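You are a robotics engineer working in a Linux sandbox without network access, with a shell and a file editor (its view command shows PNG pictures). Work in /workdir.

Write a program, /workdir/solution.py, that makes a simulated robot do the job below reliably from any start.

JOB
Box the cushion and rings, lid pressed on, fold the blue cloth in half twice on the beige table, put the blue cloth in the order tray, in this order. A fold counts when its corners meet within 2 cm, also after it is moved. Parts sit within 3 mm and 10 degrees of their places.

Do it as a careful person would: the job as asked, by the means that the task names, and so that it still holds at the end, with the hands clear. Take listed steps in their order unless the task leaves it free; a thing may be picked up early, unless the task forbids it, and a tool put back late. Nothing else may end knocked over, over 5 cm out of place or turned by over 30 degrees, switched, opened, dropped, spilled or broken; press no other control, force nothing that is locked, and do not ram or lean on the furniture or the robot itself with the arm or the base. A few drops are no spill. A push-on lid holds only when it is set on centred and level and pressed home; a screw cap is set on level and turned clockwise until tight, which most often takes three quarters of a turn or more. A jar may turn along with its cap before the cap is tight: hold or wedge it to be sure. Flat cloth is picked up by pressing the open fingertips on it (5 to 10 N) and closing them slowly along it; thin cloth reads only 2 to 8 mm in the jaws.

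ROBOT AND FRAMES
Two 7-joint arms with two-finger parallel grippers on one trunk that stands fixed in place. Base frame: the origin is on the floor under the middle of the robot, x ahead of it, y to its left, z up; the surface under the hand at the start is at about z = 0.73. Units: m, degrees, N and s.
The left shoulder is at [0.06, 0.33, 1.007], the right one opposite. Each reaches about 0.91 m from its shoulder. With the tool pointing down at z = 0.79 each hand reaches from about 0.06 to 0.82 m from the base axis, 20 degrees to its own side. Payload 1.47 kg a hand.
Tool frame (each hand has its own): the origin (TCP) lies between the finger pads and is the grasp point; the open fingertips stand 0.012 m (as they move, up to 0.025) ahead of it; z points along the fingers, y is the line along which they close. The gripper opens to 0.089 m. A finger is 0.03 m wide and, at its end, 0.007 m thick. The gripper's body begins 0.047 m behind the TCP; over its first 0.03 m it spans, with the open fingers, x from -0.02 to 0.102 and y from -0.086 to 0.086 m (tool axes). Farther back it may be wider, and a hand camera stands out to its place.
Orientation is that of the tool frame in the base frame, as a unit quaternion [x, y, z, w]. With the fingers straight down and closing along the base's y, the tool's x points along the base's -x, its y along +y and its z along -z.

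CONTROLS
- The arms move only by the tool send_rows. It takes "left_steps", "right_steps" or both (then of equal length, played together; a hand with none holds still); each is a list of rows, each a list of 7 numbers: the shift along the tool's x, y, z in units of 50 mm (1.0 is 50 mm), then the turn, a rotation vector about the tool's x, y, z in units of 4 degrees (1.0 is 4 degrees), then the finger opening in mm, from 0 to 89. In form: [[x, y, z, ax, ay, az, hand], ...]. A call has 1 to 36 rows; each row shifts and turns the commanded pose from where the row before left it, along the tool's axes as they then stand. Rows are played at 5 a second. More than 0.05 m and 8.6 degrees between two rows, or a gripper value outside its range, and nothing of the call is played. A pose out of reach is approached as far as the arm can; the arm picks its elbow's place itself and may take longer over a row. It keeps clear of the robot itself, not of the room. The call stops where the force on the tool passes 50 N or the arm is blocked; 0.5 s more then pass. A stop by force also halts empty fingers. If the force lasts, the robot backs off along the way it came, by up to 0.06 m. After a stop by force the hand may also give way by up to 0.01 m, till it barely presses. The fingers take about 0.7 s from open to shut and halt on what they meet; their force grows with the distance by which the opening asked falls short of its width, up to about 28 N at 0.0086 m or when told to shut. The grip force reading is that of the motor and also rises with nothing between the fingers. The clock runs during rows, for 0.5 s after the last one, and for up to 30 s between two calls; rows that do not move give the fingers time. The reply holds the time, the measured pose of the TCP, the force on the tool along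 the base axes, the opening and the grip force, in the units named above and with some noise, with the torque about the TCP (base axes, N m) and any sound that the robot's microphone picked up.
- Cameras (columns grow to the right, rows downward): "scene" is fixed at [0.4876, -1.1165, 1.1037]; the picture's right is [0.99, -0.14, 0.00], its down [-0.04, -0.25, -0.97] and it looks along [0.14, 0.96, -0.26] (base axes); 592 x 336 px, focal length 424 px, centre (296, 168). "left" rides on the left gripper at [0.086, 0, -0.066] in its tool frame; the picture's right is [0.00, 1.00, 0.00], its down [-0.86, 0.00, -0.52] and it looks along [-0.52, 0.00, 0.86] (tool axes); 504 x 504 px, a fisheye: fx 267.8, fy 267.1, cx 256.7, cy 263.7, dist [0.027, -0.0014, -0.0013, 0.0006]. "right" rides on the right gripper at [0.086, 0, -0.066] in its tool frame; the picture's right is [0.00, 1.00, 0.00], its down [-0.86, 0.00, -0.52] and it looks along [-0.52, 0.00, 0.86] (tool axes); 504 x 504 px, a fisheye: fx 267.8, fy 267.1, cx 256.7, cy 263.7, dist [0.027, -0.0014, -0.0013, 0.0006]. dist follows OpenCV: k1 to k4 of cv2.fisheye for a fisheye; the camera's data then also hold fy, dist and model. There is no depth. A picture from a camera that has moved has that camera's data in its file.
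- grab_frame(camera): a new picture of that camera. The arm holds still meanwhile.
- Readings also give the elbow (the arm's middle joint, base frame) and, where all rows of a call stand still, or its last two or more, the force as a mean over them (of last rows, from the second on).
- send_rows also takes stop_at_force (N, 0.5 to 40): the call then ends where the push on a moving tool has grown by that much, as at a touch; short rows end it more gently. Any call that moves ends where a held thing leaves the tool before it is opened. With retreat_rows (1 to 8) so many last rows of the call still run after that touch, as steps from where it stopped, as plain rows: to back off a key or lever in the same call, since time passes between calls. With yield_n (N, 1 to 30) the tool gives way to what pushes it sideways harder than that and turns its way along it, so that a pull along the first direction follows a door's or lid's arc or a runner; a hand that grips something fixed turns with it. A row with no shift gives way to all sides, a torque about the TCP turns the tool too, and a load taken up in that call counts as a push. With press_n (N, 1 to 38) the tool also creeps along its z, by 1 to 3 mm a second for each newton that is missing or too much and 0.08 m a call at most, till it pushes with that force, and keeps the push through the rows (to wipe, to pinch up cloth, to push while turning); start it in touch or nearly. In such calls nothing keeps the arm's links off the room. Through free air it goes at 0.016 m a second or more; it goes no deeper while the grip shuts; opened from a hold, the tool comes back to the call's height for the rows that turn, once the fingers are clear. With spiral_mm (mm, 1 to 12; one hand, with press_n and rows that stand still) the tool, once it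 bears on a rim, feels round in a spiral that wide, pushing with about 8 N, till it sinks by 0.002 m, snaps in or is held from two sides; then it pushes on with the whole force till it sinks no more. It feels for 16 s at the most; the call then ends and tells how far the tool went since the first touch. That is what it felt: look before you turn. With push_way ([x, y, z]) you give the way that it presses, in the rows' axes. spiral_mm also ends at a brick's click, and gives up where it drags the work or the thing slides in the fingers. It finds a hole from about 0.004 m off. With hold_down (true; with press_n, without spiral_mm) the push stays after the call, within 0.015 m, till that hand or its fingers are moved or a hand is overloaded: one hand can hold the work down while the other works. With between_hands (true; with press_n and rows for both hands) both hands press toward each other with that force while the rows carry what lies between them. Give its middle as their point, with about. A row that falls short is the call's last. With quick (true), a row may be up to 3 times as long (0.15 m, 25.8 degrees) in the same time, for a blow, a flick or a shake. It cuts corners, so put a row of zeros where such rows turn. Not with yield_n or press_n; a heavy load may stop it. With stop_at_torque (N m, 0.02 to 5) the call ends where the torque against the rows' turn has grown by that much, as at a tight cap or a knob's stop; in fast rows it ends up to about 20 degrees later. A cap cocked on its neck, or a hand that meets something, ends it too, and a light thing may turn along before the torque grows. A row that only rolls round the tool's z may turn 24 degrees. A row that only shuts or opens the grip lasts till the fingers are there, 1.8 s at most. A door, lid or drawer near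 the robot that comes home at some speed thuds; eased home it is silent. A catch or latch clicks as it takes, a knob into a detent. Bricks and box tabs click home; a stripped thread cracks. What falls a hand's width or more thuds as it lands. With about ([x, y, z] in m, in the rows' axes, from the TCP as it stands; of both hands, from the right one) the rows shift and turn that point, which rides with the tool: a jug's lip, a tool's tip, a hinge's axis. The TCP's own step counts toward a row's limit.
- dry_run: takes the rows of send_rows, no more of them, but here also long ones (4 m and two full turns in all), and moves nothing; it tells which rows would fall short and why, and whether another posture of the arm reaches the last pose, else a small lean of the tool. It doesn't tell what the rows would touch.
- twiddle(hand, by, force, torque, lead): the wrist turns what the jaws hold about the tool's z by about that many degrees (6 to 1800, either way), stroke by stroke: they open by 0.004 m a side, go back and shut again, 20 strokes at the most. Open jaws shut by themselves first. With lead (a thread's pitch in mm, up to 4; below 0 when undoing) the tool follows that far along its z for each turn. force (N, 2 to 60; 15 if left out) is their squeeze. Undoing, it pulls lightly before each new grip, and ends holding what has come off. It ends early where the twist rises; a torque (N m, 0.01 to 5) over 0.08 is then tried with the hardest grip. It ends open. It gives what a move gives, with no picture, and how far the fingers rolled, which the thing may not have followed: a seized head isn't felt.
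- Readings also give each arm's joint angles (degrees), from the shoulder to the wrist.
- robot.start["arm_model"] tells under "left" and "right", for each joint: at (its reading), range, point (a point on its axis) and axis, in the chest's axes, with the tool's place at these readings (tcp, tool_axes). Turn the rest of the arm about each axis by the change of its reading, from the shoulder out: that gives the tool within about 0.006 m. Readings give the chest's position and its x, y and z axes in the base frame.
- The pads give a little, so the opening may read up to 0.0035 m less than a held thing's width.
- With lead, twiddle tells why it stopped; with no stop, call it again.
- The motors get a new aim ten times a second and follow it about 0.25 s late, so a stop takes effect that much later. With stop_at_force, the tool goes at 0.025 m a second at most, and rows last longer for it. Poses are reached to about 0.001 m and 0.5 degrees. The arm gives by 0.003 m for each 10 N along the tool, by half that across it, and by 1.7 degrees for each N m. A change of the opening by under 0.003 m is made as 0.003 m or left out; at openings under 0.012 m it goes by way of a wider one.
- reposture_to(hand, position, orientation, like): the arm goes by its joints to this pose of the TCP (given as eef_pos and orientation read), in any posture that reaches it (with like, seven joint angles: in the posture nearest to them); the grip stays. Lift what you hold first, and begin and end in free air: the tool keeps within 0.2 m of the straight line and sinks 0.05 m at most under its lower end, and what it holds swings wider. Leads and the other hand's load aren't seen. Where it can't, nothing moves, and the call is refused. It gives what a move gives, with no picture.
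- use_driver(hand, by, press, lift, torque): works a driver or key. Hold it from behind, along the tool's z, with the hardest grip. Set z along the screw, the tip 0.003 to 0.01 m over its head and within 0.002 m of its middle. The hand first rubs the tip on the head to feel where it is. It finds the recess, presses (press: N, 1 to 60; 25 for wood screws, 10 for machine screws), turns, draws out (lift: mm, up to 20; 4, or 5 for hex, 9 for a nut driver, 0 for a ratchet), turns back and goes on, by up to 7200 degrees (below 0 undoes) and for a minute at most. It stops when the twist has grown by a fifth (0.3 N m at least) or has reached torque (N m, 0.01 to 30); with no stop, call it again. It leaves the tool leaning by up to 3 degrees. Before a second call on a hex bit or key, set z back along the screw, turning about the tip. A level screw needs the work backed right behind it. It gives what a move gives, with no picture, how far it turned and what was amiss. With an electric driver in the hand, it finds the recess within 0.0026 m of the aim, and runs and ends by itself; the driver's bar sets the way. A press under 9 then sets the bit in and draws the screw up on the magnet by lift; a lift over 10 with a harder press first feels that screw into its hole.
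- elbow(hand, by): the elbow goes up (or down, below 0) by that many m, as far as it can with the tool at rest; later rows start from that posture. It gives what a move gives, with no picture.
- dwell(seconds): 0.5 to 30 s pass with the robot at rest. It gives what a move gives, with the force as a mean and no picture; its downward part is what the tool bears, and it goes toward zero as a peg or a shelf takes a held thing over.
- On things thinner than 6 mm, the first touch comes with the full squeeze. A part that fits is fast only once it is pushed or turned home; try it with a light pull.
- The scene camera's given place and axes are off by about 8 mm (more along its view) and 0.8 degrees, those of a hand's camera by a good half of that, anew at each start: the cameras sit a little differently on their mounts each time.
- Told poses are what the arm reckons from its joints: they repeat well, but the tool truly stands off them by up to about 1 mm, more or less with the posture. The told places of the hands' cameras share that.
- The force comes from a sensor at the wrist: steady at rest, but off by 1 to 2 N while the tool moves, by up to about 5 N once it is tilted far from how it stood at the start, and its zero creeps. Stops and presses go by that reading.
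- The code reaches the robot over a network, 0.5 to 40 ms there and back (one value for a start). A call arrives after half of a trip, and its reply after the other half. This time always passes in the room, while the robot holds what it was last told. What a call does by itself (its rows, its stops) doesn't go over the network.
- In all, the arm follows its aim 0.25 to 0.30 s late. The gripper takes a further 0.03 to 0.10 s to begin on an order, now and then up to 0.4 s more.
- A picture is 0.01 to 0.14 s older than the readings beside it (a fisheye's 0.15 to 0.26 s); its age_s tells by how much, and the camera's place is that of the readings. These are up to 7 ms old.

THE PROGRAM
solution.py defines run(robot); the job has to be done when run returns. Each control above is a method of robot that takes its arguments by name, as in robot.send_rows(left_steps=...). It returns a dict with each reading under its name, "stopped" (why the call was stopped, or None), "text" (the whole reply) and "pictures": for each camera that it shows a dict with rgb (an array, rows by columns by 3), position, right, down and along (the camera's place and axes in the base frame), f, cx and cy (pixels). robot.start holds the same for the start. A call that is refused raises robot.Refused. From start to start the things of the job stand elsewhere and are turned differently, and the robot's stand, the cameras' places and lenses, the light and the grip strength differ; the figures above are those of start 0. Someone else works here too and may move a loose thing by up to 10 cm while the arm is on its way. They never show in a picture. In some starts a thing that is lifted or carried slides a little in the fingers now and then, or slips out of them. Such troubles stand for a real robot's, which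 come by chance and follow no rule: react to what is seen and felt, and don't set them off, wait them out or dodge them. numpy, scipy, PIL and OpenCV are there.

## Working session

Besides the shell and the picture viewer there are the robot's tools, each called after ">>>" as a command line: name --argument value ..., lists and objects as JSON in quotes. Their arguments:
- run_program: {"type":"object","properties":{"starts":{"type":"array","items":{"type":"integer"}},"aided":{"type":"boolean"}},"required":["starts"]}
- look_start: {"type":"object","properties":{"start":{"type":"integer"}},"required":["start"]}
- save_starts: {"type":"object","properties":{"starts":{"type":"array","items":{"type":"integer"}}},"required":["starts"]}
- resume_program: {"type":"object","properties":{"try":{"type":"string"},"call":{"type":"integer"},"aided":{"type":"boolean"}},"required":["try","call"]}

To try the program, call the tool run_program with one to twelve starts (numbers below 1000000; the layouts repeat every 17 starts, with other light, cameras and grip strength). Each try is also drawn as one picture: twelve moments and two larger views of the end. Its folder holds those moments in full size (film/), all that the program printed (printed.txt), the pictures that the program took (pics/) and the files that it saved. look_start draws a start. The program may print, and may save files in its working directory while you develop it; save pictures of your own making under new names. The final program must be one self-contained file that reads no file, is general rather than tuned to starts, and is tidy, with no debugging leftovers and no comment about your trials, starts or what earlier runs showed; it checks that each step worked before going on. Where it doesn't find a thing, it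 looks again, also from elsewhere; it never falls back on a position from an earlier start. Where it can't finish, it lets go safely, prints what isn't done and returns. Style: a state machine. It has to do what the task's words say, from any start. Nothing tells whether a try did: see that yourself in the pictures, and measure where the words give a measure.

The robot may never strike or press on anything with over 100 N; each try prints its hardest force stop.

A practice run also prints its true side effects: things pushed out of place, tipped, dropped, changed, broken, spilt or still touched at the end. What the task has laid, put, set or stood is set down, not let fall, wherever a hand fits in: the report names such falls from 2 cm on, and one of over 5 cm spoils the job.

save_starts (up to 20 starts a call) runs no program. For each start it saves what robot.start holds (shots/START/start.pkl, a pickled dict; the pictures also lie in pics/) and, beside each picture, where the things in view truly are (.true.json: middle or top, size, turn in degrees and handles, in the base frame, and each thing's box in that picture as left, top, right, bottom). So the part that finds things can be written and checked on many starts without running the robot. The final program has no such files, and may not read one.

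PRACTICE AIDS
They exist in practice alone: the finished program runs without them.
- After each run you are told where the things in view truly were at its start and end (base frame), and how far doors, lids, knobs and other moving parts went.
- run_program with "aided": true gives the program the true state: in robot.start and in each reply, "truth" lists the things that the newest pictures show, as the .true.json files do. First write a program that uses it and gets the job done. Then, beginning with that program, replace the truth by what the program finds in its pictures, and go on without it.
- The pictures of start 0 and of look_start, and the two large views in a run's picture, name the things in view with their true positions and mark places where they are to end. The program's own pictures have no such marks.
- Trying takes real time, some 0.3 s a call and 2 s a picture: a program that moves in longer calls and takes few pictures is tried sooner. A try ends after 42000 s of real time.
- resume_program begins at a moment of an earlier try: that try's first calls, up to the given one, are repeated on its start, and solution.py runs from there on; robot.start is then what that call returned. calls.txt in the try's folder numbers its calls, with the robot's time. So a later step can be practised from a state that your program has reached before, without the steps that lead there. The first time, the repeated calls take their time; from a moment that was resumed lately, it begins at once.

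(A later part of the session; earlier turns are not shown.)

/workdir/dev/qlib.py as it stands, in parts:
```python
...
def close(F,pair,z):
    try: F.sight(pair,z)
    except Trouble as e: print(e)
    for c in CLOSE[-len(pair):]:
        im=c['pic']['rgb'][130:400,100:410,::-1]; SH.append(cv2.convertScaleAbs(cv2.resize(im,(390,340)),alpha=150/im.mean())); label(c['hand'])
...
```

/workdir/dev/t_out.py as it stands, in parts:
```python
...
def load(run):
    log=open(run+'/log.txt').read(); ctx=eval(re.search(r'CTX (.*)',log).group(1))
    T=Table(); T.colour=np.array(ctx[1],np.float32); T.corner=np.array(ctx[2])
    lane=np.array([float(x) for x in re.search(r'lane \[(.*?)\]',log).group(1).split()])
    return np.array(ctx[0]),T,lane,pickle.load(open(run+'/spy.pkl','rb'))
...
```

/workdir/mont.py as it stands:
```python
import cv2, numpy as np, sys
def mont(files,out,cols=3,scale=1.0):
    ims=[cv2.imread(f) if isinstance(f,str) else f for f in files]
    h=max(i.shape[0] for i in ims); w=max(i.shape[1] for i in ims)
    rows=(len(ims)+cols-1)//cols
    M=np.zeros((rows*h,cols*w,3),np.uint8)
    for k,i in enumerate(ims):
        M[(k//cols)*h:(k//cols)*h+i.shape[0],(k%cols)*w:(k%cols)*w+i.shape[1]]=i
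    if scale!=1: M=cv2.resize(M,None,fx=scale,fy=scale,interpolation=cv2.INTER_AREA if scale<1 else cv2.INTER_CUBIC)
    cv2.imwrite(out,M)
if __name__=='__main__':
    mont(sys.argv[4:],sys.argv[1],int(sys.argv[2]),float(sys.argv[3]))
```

>>> run_program --starts '[82,83,84,85,86,87,88,89,90,91,92,93]' --aided true

```text
start 82: the program ran to its end; ended at 1281 s after 643 calls; force stops 0; side effects: none; picture: runs/105_start82/film.png
truly, at the start (base frame, m): ring box middle [0.43, 0.023, 0.738], turned -92.0 degrees; ring cushion middle [0.624, -0.26, 0.742], turned -126.0 degrees; copper ring middle [0.419, -0.231, 0.75], turned 83.0 degrees; copper ring middle [0.426, -0.147, 0.75], turned -30.0 degrees; copper ring middle [0.278, -0.159, 0.741], turned 119.0 degrees; ring box lid middle [0.501, -0.113, 0.754], turned 41.0 degrees; blue cloth middle [0.441, 0.179, 0.747], its own corners [[0.476, 0.059, 0.737], [0.443, 0.174, 0.731], [0.326, 0.285, 0.731], [0.511, 0.194, 0.731]], 31% lying open; beige table top [0.646, 0.152, 0.73], turned 90.0 degrees; order tray top [0.432, 0.451, 0.734], turned -100.0 degrees; order tray middle [0.432, 0.451, 0.744], turned -100.0 degrees; grey work board middle [0.416, -0.198, 0.737], turned -90.0 degrees
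truly, at the end (base frame, m): ring box middle [0.627, -0.132, 0.738], turned 179.0 degrees; ring box lid middle [0.627, -0.132, 0.762], turned -1.0 degrees; blue cloth middle [0.445, 0.18, 0.743], its own corners [[0.36, 0.271, 0.733], [0.358, 0.256, 0.733], [0.48, 0.097, 0.731], [0.495, 0.112, 0.74]], 32% lying open; beige table top [0.646, 0.152, 0.73], turned 90.0 degrees; order tray top [0.435, 0.462, 0.734], turned -101.0 degrees; grey work board middle [0.413, -0.209, 0.737], turned -87.0 degrees; order tray middle [0.435, 0.462, 0.744], turned -101.0 degrees

start 83: the program ran to its end; ended at 1185 s after 742 calls; force stops 0; side effects: none; picture: runs/105_start83/film.png
truly, at the start (base frame, m): ring box middle [0.54, -0.356, 0.738], turned -178.0 degrees; ring cushion middle [0.288, -0.325, 0.746], turned -102.0 degrees; copper ring middle [0.413, -0.207, 0.75], turned 57.0 degrees; copper ring middle [0.578, -0.075, 0.741], turned 122.0 degrees; copper ring middle [0.365, -0.051, 0.741], turned -95.0 degrees; ring box lid middle [0.528, -0.251, 0.753], turned 39.0 degrees; blue cloth middle [0.393, 0.121, 0.748], its own corners [[0.435, 0.026, 0.731], [0.397, 0.132, 0.731], [0.299, 0.236, 0.731], [0.427, 0.113, 0.731]], 25% lying open; beige table top [0.646, 0.152, 0.73], turned 90.0 degrees; order tray top [0.435, 0.5, 0.734], turned -90.0 degrees; grey work board middle [0.416, -0.198, 0.737], turned -90.0 degrees; order tray middle [0.435, 0.5, 0.744], turned -90.0 degrees
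truly, at the end (base frame, m): ring box middle [0.676, -0.261, 0.738], turned -178.0 degrees; ring box lid middle [0.676, -0.261, 0.762], turned 3.0 degrees; blue cloth middle [0.432, 0.517, 0.742], its own corners [[0.375, 0.6, 0.735], [0.365, 0.598, 0.735], [0.375, 0.602, 0.751], [0.36, 0.591, 0.749]], 25% lying open; beige table top [0.646, 0.152, 0.73], turned 90.0 degrees; grey work board middle [0.415, -0.199, 0.737], turned -90.0 degrees; order tray middle [0.435, 0.501, 0.744], turned -90.0 degrees

start 84: the program ran to its end; ended at 1565 s after 866 calls; force stops 0; side effects: none; picture: runs/105_start84/film.png
truly, at the start (base frame, m): ring box middle [0.319, -0.091, 0.747], turned -8.0 degrees; ring cushion middle [0.502, -0.052, 0.75], turned 45.0 degrees; copper ring middle [0.368, -0.207, 0.75], turned -85.0 degrees; copper ring middle [0.33, -0.26, 0.75], turned 154.0 degrees; copper ring middle [0.324, -0.336, 0.741], turned -120.0 degrees; ring box lid middle [0.624, -0.234, 0.745], turned 150.0 degrees; blue cloth middle [0.414, 0.175, 0.746], its own corners [[0.485, 0.106, 0.731], [0.417, 0.185, 0.731], [0.295, 0.23, 0.731], [0.475, 0.168, 0.731]], 25% lying open; beige table top [0.646, 0.152, 0.73], turned 90.0 degrees; order tray top [0.443, 0.501, 0.734], turned -86.0 degrees; grey work board middle [0.406, -0.177, 0.737], turned -85.0 degrees
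truly, at the end (base frame, m): ring box middle [0.613, -0.101, 0.738], turned -3.0 degrees; ring box lid middle [0.613, -0.101, 0.762], turned 177.0 degrees; blue cloth middle [0.451, 0.203, 0.74], its own corners [[0.525, 0.165, 0.731], [0.506, 0.174, 0.736], [0.322, 0.32, 0.745], [0.325, 0.289, 0.732]], 32% lying open; beige table top [0.646, 0.152, 0.73], turned 90.0 degrees; order tray top [0.443, 0.501, 0.734], turned -86.0 degrees; grey work board middle [0.407, -0.181, 0.737], turned -85.0 degrees; order tray middle [0.443, 0.501, 0.744], turned -86.0 degrees

start 85: the program ran to its end; ended at 1580 s after 909 calls; force stops 0; side effects: pressed on wallx+ with the arm or base; picture: runs/105_start85/film.png
truly, at the start (base frame, m): ring box middle [0.346, -0.172, 0.746], turned 132.0 degrees; ring cushion middle [0.556, -0.238, 0.742], turned -166.0 degrees; copper ring middle [0.394, -0.297, 0.75], turned -97.0 degrees; copper ring middle [0.593, -0.387, 0.741], turned 5.0 degrees; copper ring middle [0.251, -0.288, 0.741], turned -143.0 degrees; ring box lid middle [0.422, -0.386, 0.754], turned 14.0 degrees; blue cloth middle [0.414, 0.066, 0.751], its own corners [[0.482, 0.007, 0.731], [0.414, 0.086, 0.731], [0.319, 0.152, 0.731], [0.475, 0.034, 0.736]], 18% lying open; beige table top [0.596, 0.052, 0.73], turned 90.0 degrees; order tray top [0.431, 0.35, 0.734], turned -103.0 degrees; grey work board middle [0.366, -0.298, 0.737], turned -90.0 degrees; order tray middle [0.431, 0.35, 0.744], turned -103.0 degrees
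truly, at the end (base frame, m): ring box middle [0.631, -0.292, 0.738], turned -179.0 degrees; ring box lid middle [0.631, -0.292, 0.762], turned 1.0 degrees; blue cloth middle [0.436, 0.061, 0.744], its own corners [[0.33, 0.097, 0.731], [0.38, 0.031, 0.737], [0.559, 0.049, 0.736], [0.576, 0.012, 0.731]], 30% lying open; beige table top [0.596, 0.052, 0.73], turned 90.0 degrees; order tray top [0.431, 0.35, 0.734], turned -103.0 degrees; order tray middle [0.431, 0.35, 0.744], turned -103.0 degrees; grey work board middle [0.366, -0.304, 0.737], turned -90.0 degrees

start 86: the program ran to its end; ended at 1493 s after 860 calls; force stops 0; side effects: none; picture: runs/105_start86/film.png
truly, at the start (base frame, m): ring box middle [0.389, -0.129, 0.746], turned -106.0 degrees; ring cushion middle [0.358, -0.028, 0.742], turned -17.0 degrees; copper ring middle [0.392, -0.258, 0.75], turned -29.0 degrees; copper ring middle [0.292, -0.219, 0.75], turned -93.0 degrees; copper ring middle [0.496, -0.242, 0.741], turned 1.0 degrees; ring box lid middle [0.288, -0.15, 0.754], turned -17.0 degrees; blue cloth middle [0.454, 0.051, 0.746], its own corners [[0.51, -0.028, 0.731], [0.457, 0.06, 0.731], [0.365, 0.16, 0.731], [0.518, 0.037, 0.731]], 28% lying open; beige table top [0.596, 0.102, 0.73], turned 90.0 degrees; order tray top [0.419, 0.434, 0.734], turned -73.0 degrees; grey work board middle [0.361, -0.256, 0.737], turned -87.0 degrees; order tray middle [0.419, 0.434, 0.744], turned -73.0 degrees
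truly, at the end (base frame, m): ring box middle [0.575, -0.301, 0.738], turned 177.0 degrees; ring box lid middle [0.575, -0.301, 0.762], turned -3.0 degrees; blue cloth middle [0.514, 0.059, 0.732], its own corners [[0.378, -0.102, 0.731], [0.34, 0.194, 0.731], [0.65, 0.228, 0.734], [0.666, -0.064, 0.734]], 96% lying open; beige table top [0.596, 0.102, 0.73], turned 90.0 degrees; order tray top [0.418, 0.439, 0.734], turned -73.0 degrees; grey work board middle [0.355, -0.27, 0.737], turned -85.0 degrees; order tray middle [0.418, 0.439, 0.744], turned -73.0 degrees

start 87: the program ran to its end; ended at 797 s after 497 calls; force stops 0; side effects: none; picture: runs/105_start87/film.png
truly, at the start (base frame, m): ring box middle [0.422, -0.081, 0.747], turned 107.0 degrees; ring cushion middle [0.402, -0.2, 0.751], turned -42.0 degrees; copper ring middle [0.492, -0.165, 0.75], turned -36.0 degrees; copper ring middle [0.514, -0.086, 0.75], turned -63.0 degrees; copper ring middle [0.607, 0.03, 0.741], turned 71.0 degrees; ring box lid middle [0.624, -0.123, 0.751], turned 79.0 degrees; blue cloth middle [0.522, 0.2, 0.747], its own corners [[0.576, 0.117, 0.733], [0.513, 0.197, 0.731], [0.444, 0.309, 0.731], [0.566, 0.224, 0.731]], 24% lying open; beige table top [0.696, 0.202, 0.73], turned 90.0 degrees; order tray top [0.48, 0.528, 0.734], turned -116.0 degrees; grey work board middle [0.498, -0.155, 0.737], turned -86.0 degrees; order tray middle [0.48, 0.528, 0.744], turned -116.0 degrees
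truly, at the end (base frame, m): ring box middle [0.711, -0.199, 0.738], turned -2.0 degrees; ring box lid middle [0.711, -0.199, 0.762], turned -3.0 degrees; blue cloth middle [0.469, 0.535, 0.741], its own corners [[0.447, 0.634, 0.739], [0.446, 0.625, 0.736], [0.443, 0.622, 0.735], [0.445, 0.638, 0.755]], 26% lying open; beige table top [0.696, 0.202, 0.73], turned 90.0 degrees; order tray top [0.48, 0.528, 0.734], turned -116.0 degrees; grey work board middle [0.499, -0.157, 0.737], turned -86.0 degrees; order tray middle [0.48, 0.528, 0.744], turned -116.0 degrees

start 88: the program ran to its end; ended at 1565 s after 855 calls; force stops 0; side effects: none; picture: runs/105_start88/film.png
truly, at the start (base frame, m): ring box middle [0.292, -0.216, 0.747], turned 126.0 degrees; ring cushion middle [0.439, -0.122, 0.751], turned -162.0 degrees; copper ring middle [0.392, -0.191, 0.75], turned 118.0 degrees; copper ring middle [0.266, -0.353, 0.741], turned -18.0 degrees; copper ring middle [0.324, -0.357, 0.741], turned 132.0 degrees; ring box lid middle [0.292, -0.05, 0.754], turned -125.0 degrees; blue cloth middle [0.431, 0.129, 0.746], its own corners [[0.494, 0.043, 0.731], [0.43, 0.132, 0.731], [0.338, 0.237, 0.731], [0.498, 0.132, 0.731]], 28% lying open; beige table top [0.596, 0.152, 0.73], turned 90.0 degrees; order tray top [0.382, 0.446, 0.734], turned -100.0 degrees; grey work board middle [0.377, -0.156, 0.737], turned -75.0 degrees; order tray middle [0.382, 0.446, 0.744], turned -100.0 degrees
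truly, at the end (base frame, m): ring box middle [0.606, -0.272, 0.738], turned -179.0 degrees; ring box lid middle [0.606, -0.272, 0.762], turned -179.0 degrees; blue cloth middle [0.419, 0.186, 0.74], its own corners [[0.601, 0.113, 0.737], [0.392, 0.135, 0.747], [0.295, 0.252, 0.731], [0.46, 0.116, 0.731]], 38% lying open; beige table top [0.596, 0.152, 0.73], turned 90.0 degrees; order tray top [0.382, 0.446, 0.734], turned -100.0 degrees; order tray middle [0.382, 0.446, 0.744], turned -100.0 degrees; grey work board middle [0.377, -0.157, 0.737], turned -75.0 degrees

start 89: the program ran to its end; ended at 500 s after 404 calls; force stops 0; side effects: none; picture: runs/105_start89/film.png
truly, at the start (base frame, m): ring box middle [0.303, -0.178, 0.744], turned -107.0 degrees; ring cushion middle [0.372, -0.375, 0.742], turned -14.0 degrees; copper ring middle [0.448, -0.226, 0.75], turned 115.0 degrees; copper ring middle [0.416, -0.264, 0.75], turned -111.0 degrees; copper ring middle [0.483, -0.142, 0.75], turned 137.0 degrees; ring box lid middle [0.623, -0.088, 0.745], turned -115.0 degrees; blue cloth middle [0.454, 0.107, 0.745], its own corners [[0.505, 0.022, 0.731], [0.441, 0.1, 0.731], [0.36, 0.228, 0.731], [0.521, 0.087, 0.731]], 26% lying open; beige table top [0.646, 0.152, 0.73], turned 90.0 degrees; order tray top [0.432, 0.491, 0.734], turned -107.0 degrees; grey work board middle [0.416, -0.198, 0.737], turned -90.0 degrees; order tray middle [0.432, 0.491, 0.744], turned -107.0 degrees
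truly, at the end (base frame, m): ring box middle [0.614, -0.278, 0.738], turned 180.0 degrees; ring cushion middle [0.615, -0.279, 0.746], turned 0.0 degrees; copper ring middle [0.588, -0.279, 0.758], turned 180.0 degrees; copper ring middle [0.615, -0.279, 0.758], turned 179.0 degrees; copper ring middle [1.011, -0.09, 0.741], turned 124.0 degrees; ring box lid middle [0.623, -0.088, 0.745], turned -115.0 degrees; blue cloth middle [0.454, 0.107, 0.745], its own corners [[0.505, 0.022, 0.731], [0.441, 0.1, 0.731], [0.36, 0.228, 0.731], [0.521, 0.087, 0.731]], 26% lying open; beige table top [0.646, 0.152, 0.73], turned 90.0 degrees; order tray top [0.432, 0.491, 0.734], turned -107.0 degrees; grey work board middle [0.416, -0.198, 0.737], turned -90.0 degrees; order tray middle [0.432, 0.491, 0.744], turned -107.0 degrees

start 90: the program ran to its end; ended at 1520 s after 867 calls; force stops 0; side effects: none; picture: runs/105_start90/film.png
truly, at the start (base frame, m): ring box middle [0.472, -0.085, 0.747], turned -116.0 degrees; ring cushion middle [0.619, -0.094, 0.749], turned -25.0 degrees; copper ring middle [0.498, -0.162, 0.75], turned 151.0 degrees; copper ring middle [0.407, -0.055, 0.75], turned 154.0 degrees; copper ring middle [0.343, -0.206, 0.741], turned -109.0 degrees; ring box lid middle [0.588, -0.328, 0.751], turned -54.0 degrees; blue cloth middle [0.486, 0.169, 0.746], its own corners [[0.537, 0.081, 0.731], [0.478, 0.174, 0.731], [0.423, 0.294, 0.731], [0.552, 0.193, 0.731]], 25% lying open; beige table top [0.696, 0.152, 0.73], turned 90.0 degrees; order tray top [0.535, 0.469, 0.734], turned -86.0 degrees; grey work board middle [0.492, -0.183, 0.737], turned -97.0 degrees; order tray middle [0.535, 0.469, 0.744],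 turned -86.0 degrees
truly, at the end (base frame, m): ring box middle [0.72, -0.249, 0.738], turned -175.0 degrees; ring box lid middle [0.72, -0.249, 0.762], turned 5.0 degrees; blue cloth middle [0.46, 0.108, 0.736], its own corners [[0.48, -0.026, 0.736], [0.579, 0.133, 0.747], [0.421, 0.312, 0.744], [0.547, 0.066, 0.744]], 50% lying open; beige table top [0.696, 0.152, 0.73], turned 90.0 degrees; order tray top [0.535, 0.469, 0.734], turned -86.0 degrees; grey work board middle [0.492, -0.183, 0.737], turned -97.0 degrees; order tray middle [0.535, 0.469, 0.744], turned -86.0 degrees

start 91: the program ran to its end; ended at 1480 s after 789 calls; force stops 0; side effects: none; picture: runs/105_start91/film.png
truly, at the start (base frame, m): ring box middle [0.279, -0.35, 0.746], turned -136.0 degrees; ring cushion middle [0.51, -0.154, 0.747], turned 5.0 degrees; copper ring middle [0.422, -0.285, 0.75], turned 96.0 degrees; copper ring middle [0.625, -0.269, 0.741], turned 15.0 degrees; copper ring middle [0.642, -0.191, 0.741], turned 126.0 degrees; ring box lid middle [0.486, -0.357, 0.752], turned 169.0 degrees; blue cloth middle [0.421, 0.054, 0.745], its own corners [[0.494, -0.011, 0.731], [0.436, 0.084, 0.731], [0.286, 0.116, 0.739], [0.498, 0.039, 0.731]], 27% lying open; beige table top [0.646, 0.102, 0.73], turned 90.0 degrees; order tray top [0.442, 0.418, 0.734], turned -122.0 degrees; grey work board middle [0.379, -0.242, 0.737], turned -85.0 degrees; order tray middle [0.442, 0.418, 0.744], turned -122.0 degrees
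truly, at the end (base frame, m): ring box middle [0.64, -0.332, 0.738], turned 178.0 degrees; ring box lid middle [0.64, -0.332, 0.762], turned 178.0 degrees; blue cloth middle [0.407, 0.014, 0.737], its own corners [[0.564, 0.034, 0.732], [0.395, -0.157, 0.753], [0.497, -0.046, 0.733], [0.356, 0.226, 0.742]], 50% lying open; beige table top [0.646, 0.102, 0.73], turned 90.0 degrees; order tray top [0.442, 0.418, 0.734], turned -122.0 degrees; order tray middle [0.442, 0.418, 0.744], turned -122.0 degrees; grey work board middle [0.379, -0.242, 0.737], turned -85.0 degrees

start 92: the program ran to its end; ended at 1011 s after 595 calls; force stops 0; side effects: none; picture: runs/105_start92/film.png
truly, at the start (base frame, m): ring box middle [0.479, -0.032, 0.738], turned 5.0 degrees; ring cushion middle [0.529, -0.284, 0.747], turned -161.0 degrees; copper ring middle [0.385, -0.2, 0.75], turned -110.0 degrees; copper ring middle [0.526, -0.119, 0.741], turned -130.0 degrees; copper ring middle [0.311, -0.214, 0.75], turned 80.0 degrees; ring box lid middle [0.51, -0.215, 0.751], turned 177.0 degrees; blue cloth middle [0.482, 0.215, 0.746], its own corners [[0.531, 0.117, 0.731], [0.491, 0.215, 0.731], [0.406, 0.355, 0.731], [0.553, 0.213, 0.731]], 26% lying open; beige table top [0.646, 0.152, 0.73], turned 90.0 degrees; order tray top [0.44, 0.492, 0.734], turned -105.0 degrees; grey work board middle [0.38, -0.213, 0.737], turned -84.0 degrees; order tray middle [0.44, 0.492, 0.744], turned -105.0 degrees
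truly, at the end (base frame, m): ring box middle [0.692, -0.252, 0.738], turned -2.0 degrees; ring box lid middle [0.692, -0.252, 0.762], turned 178.0 degrees; blue cloth middle [0.743, -0.067, 0.747], its own corners [[0.679, -0.074, 0.731], [0.705, -0.008, 0.737], [0.716, -0.066, 0.738], [0.737, -0.061, 0.736]], 24% lying open; beige table top [0.646, 0.152, 0.73], turned 90.0 degrees; grey work board middle [0.38, -0.213, 0.737], turned -84.0 degrees; order tray middle [0.44, 0.492, 0.744], turned -105.0 degrees

start 93: the program ran to its end; ended at 710 s after 439 calls; force stops 0; side effects: none; picture: runs/105_start93/film.png
truly, at the start (base frame, m): ring box middle [0.622, -0.084, 0.744], turned 16.0 degrees; ring cushion middle [0.443, -0.346, 0.742], turned 151.0 degrees; copper ring middle [0.515, -0.189, 0.75], turned 81.0 degrees; copper ring middle [0.401, -0.079, 0.75], turned -85.0 degrees; copper ring middle [0.511, -0.086, 0.75], turned 179.0 degrees; ring box lid middle [0.64, -0.166, 0.751], turned 18.0 degrees; blue cloth middle [0.474, 0.145, 0.747], its own corners [[0.54, 0.068, 0.732], [0.479, 0.16, 0.731], [0.395, 0.243, 0.731], [0.532, 0.136, 0.731]], 26% lying open; beige table top [0.696, 0.152, 0.73], turned 90.0 degrees; order tray top [0.529, 0.445, 0.734], turned -113.0 degrees; grey work board middle [0.503, -0.155, 0.737], turned -86.0 degrees; order tray middle [0.529, 0.445, 0.744], turned -113.0 degrees
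truly, at the end (base frame, m): ring box middle [0.717, -0.252, 0.738], turned 2.0 degrees; ring box lid middle [0.717, -0.252, 0.762], turned 2.0 degrees; blue cloth middle [0.523, 0.456, 0.742], its own corners [[0.484, 0.552, 0.743], [0.494, 0.543, 0.735], [0.494, 0.546, 0.736], [0.487, 0.552, 0.735]], 24% lying open; beige table top [0.696, 0.152, 0.73], turned 90.0 degrees; order tray top [0.529, 0.445, 0.734], turned -113.0 degrees; order tray middle [0.529, 0.445, 0.744], turned -113.0 degrees; grey work board middle [0.5, -0.163, 0.737], turned -83.0 degrees
```

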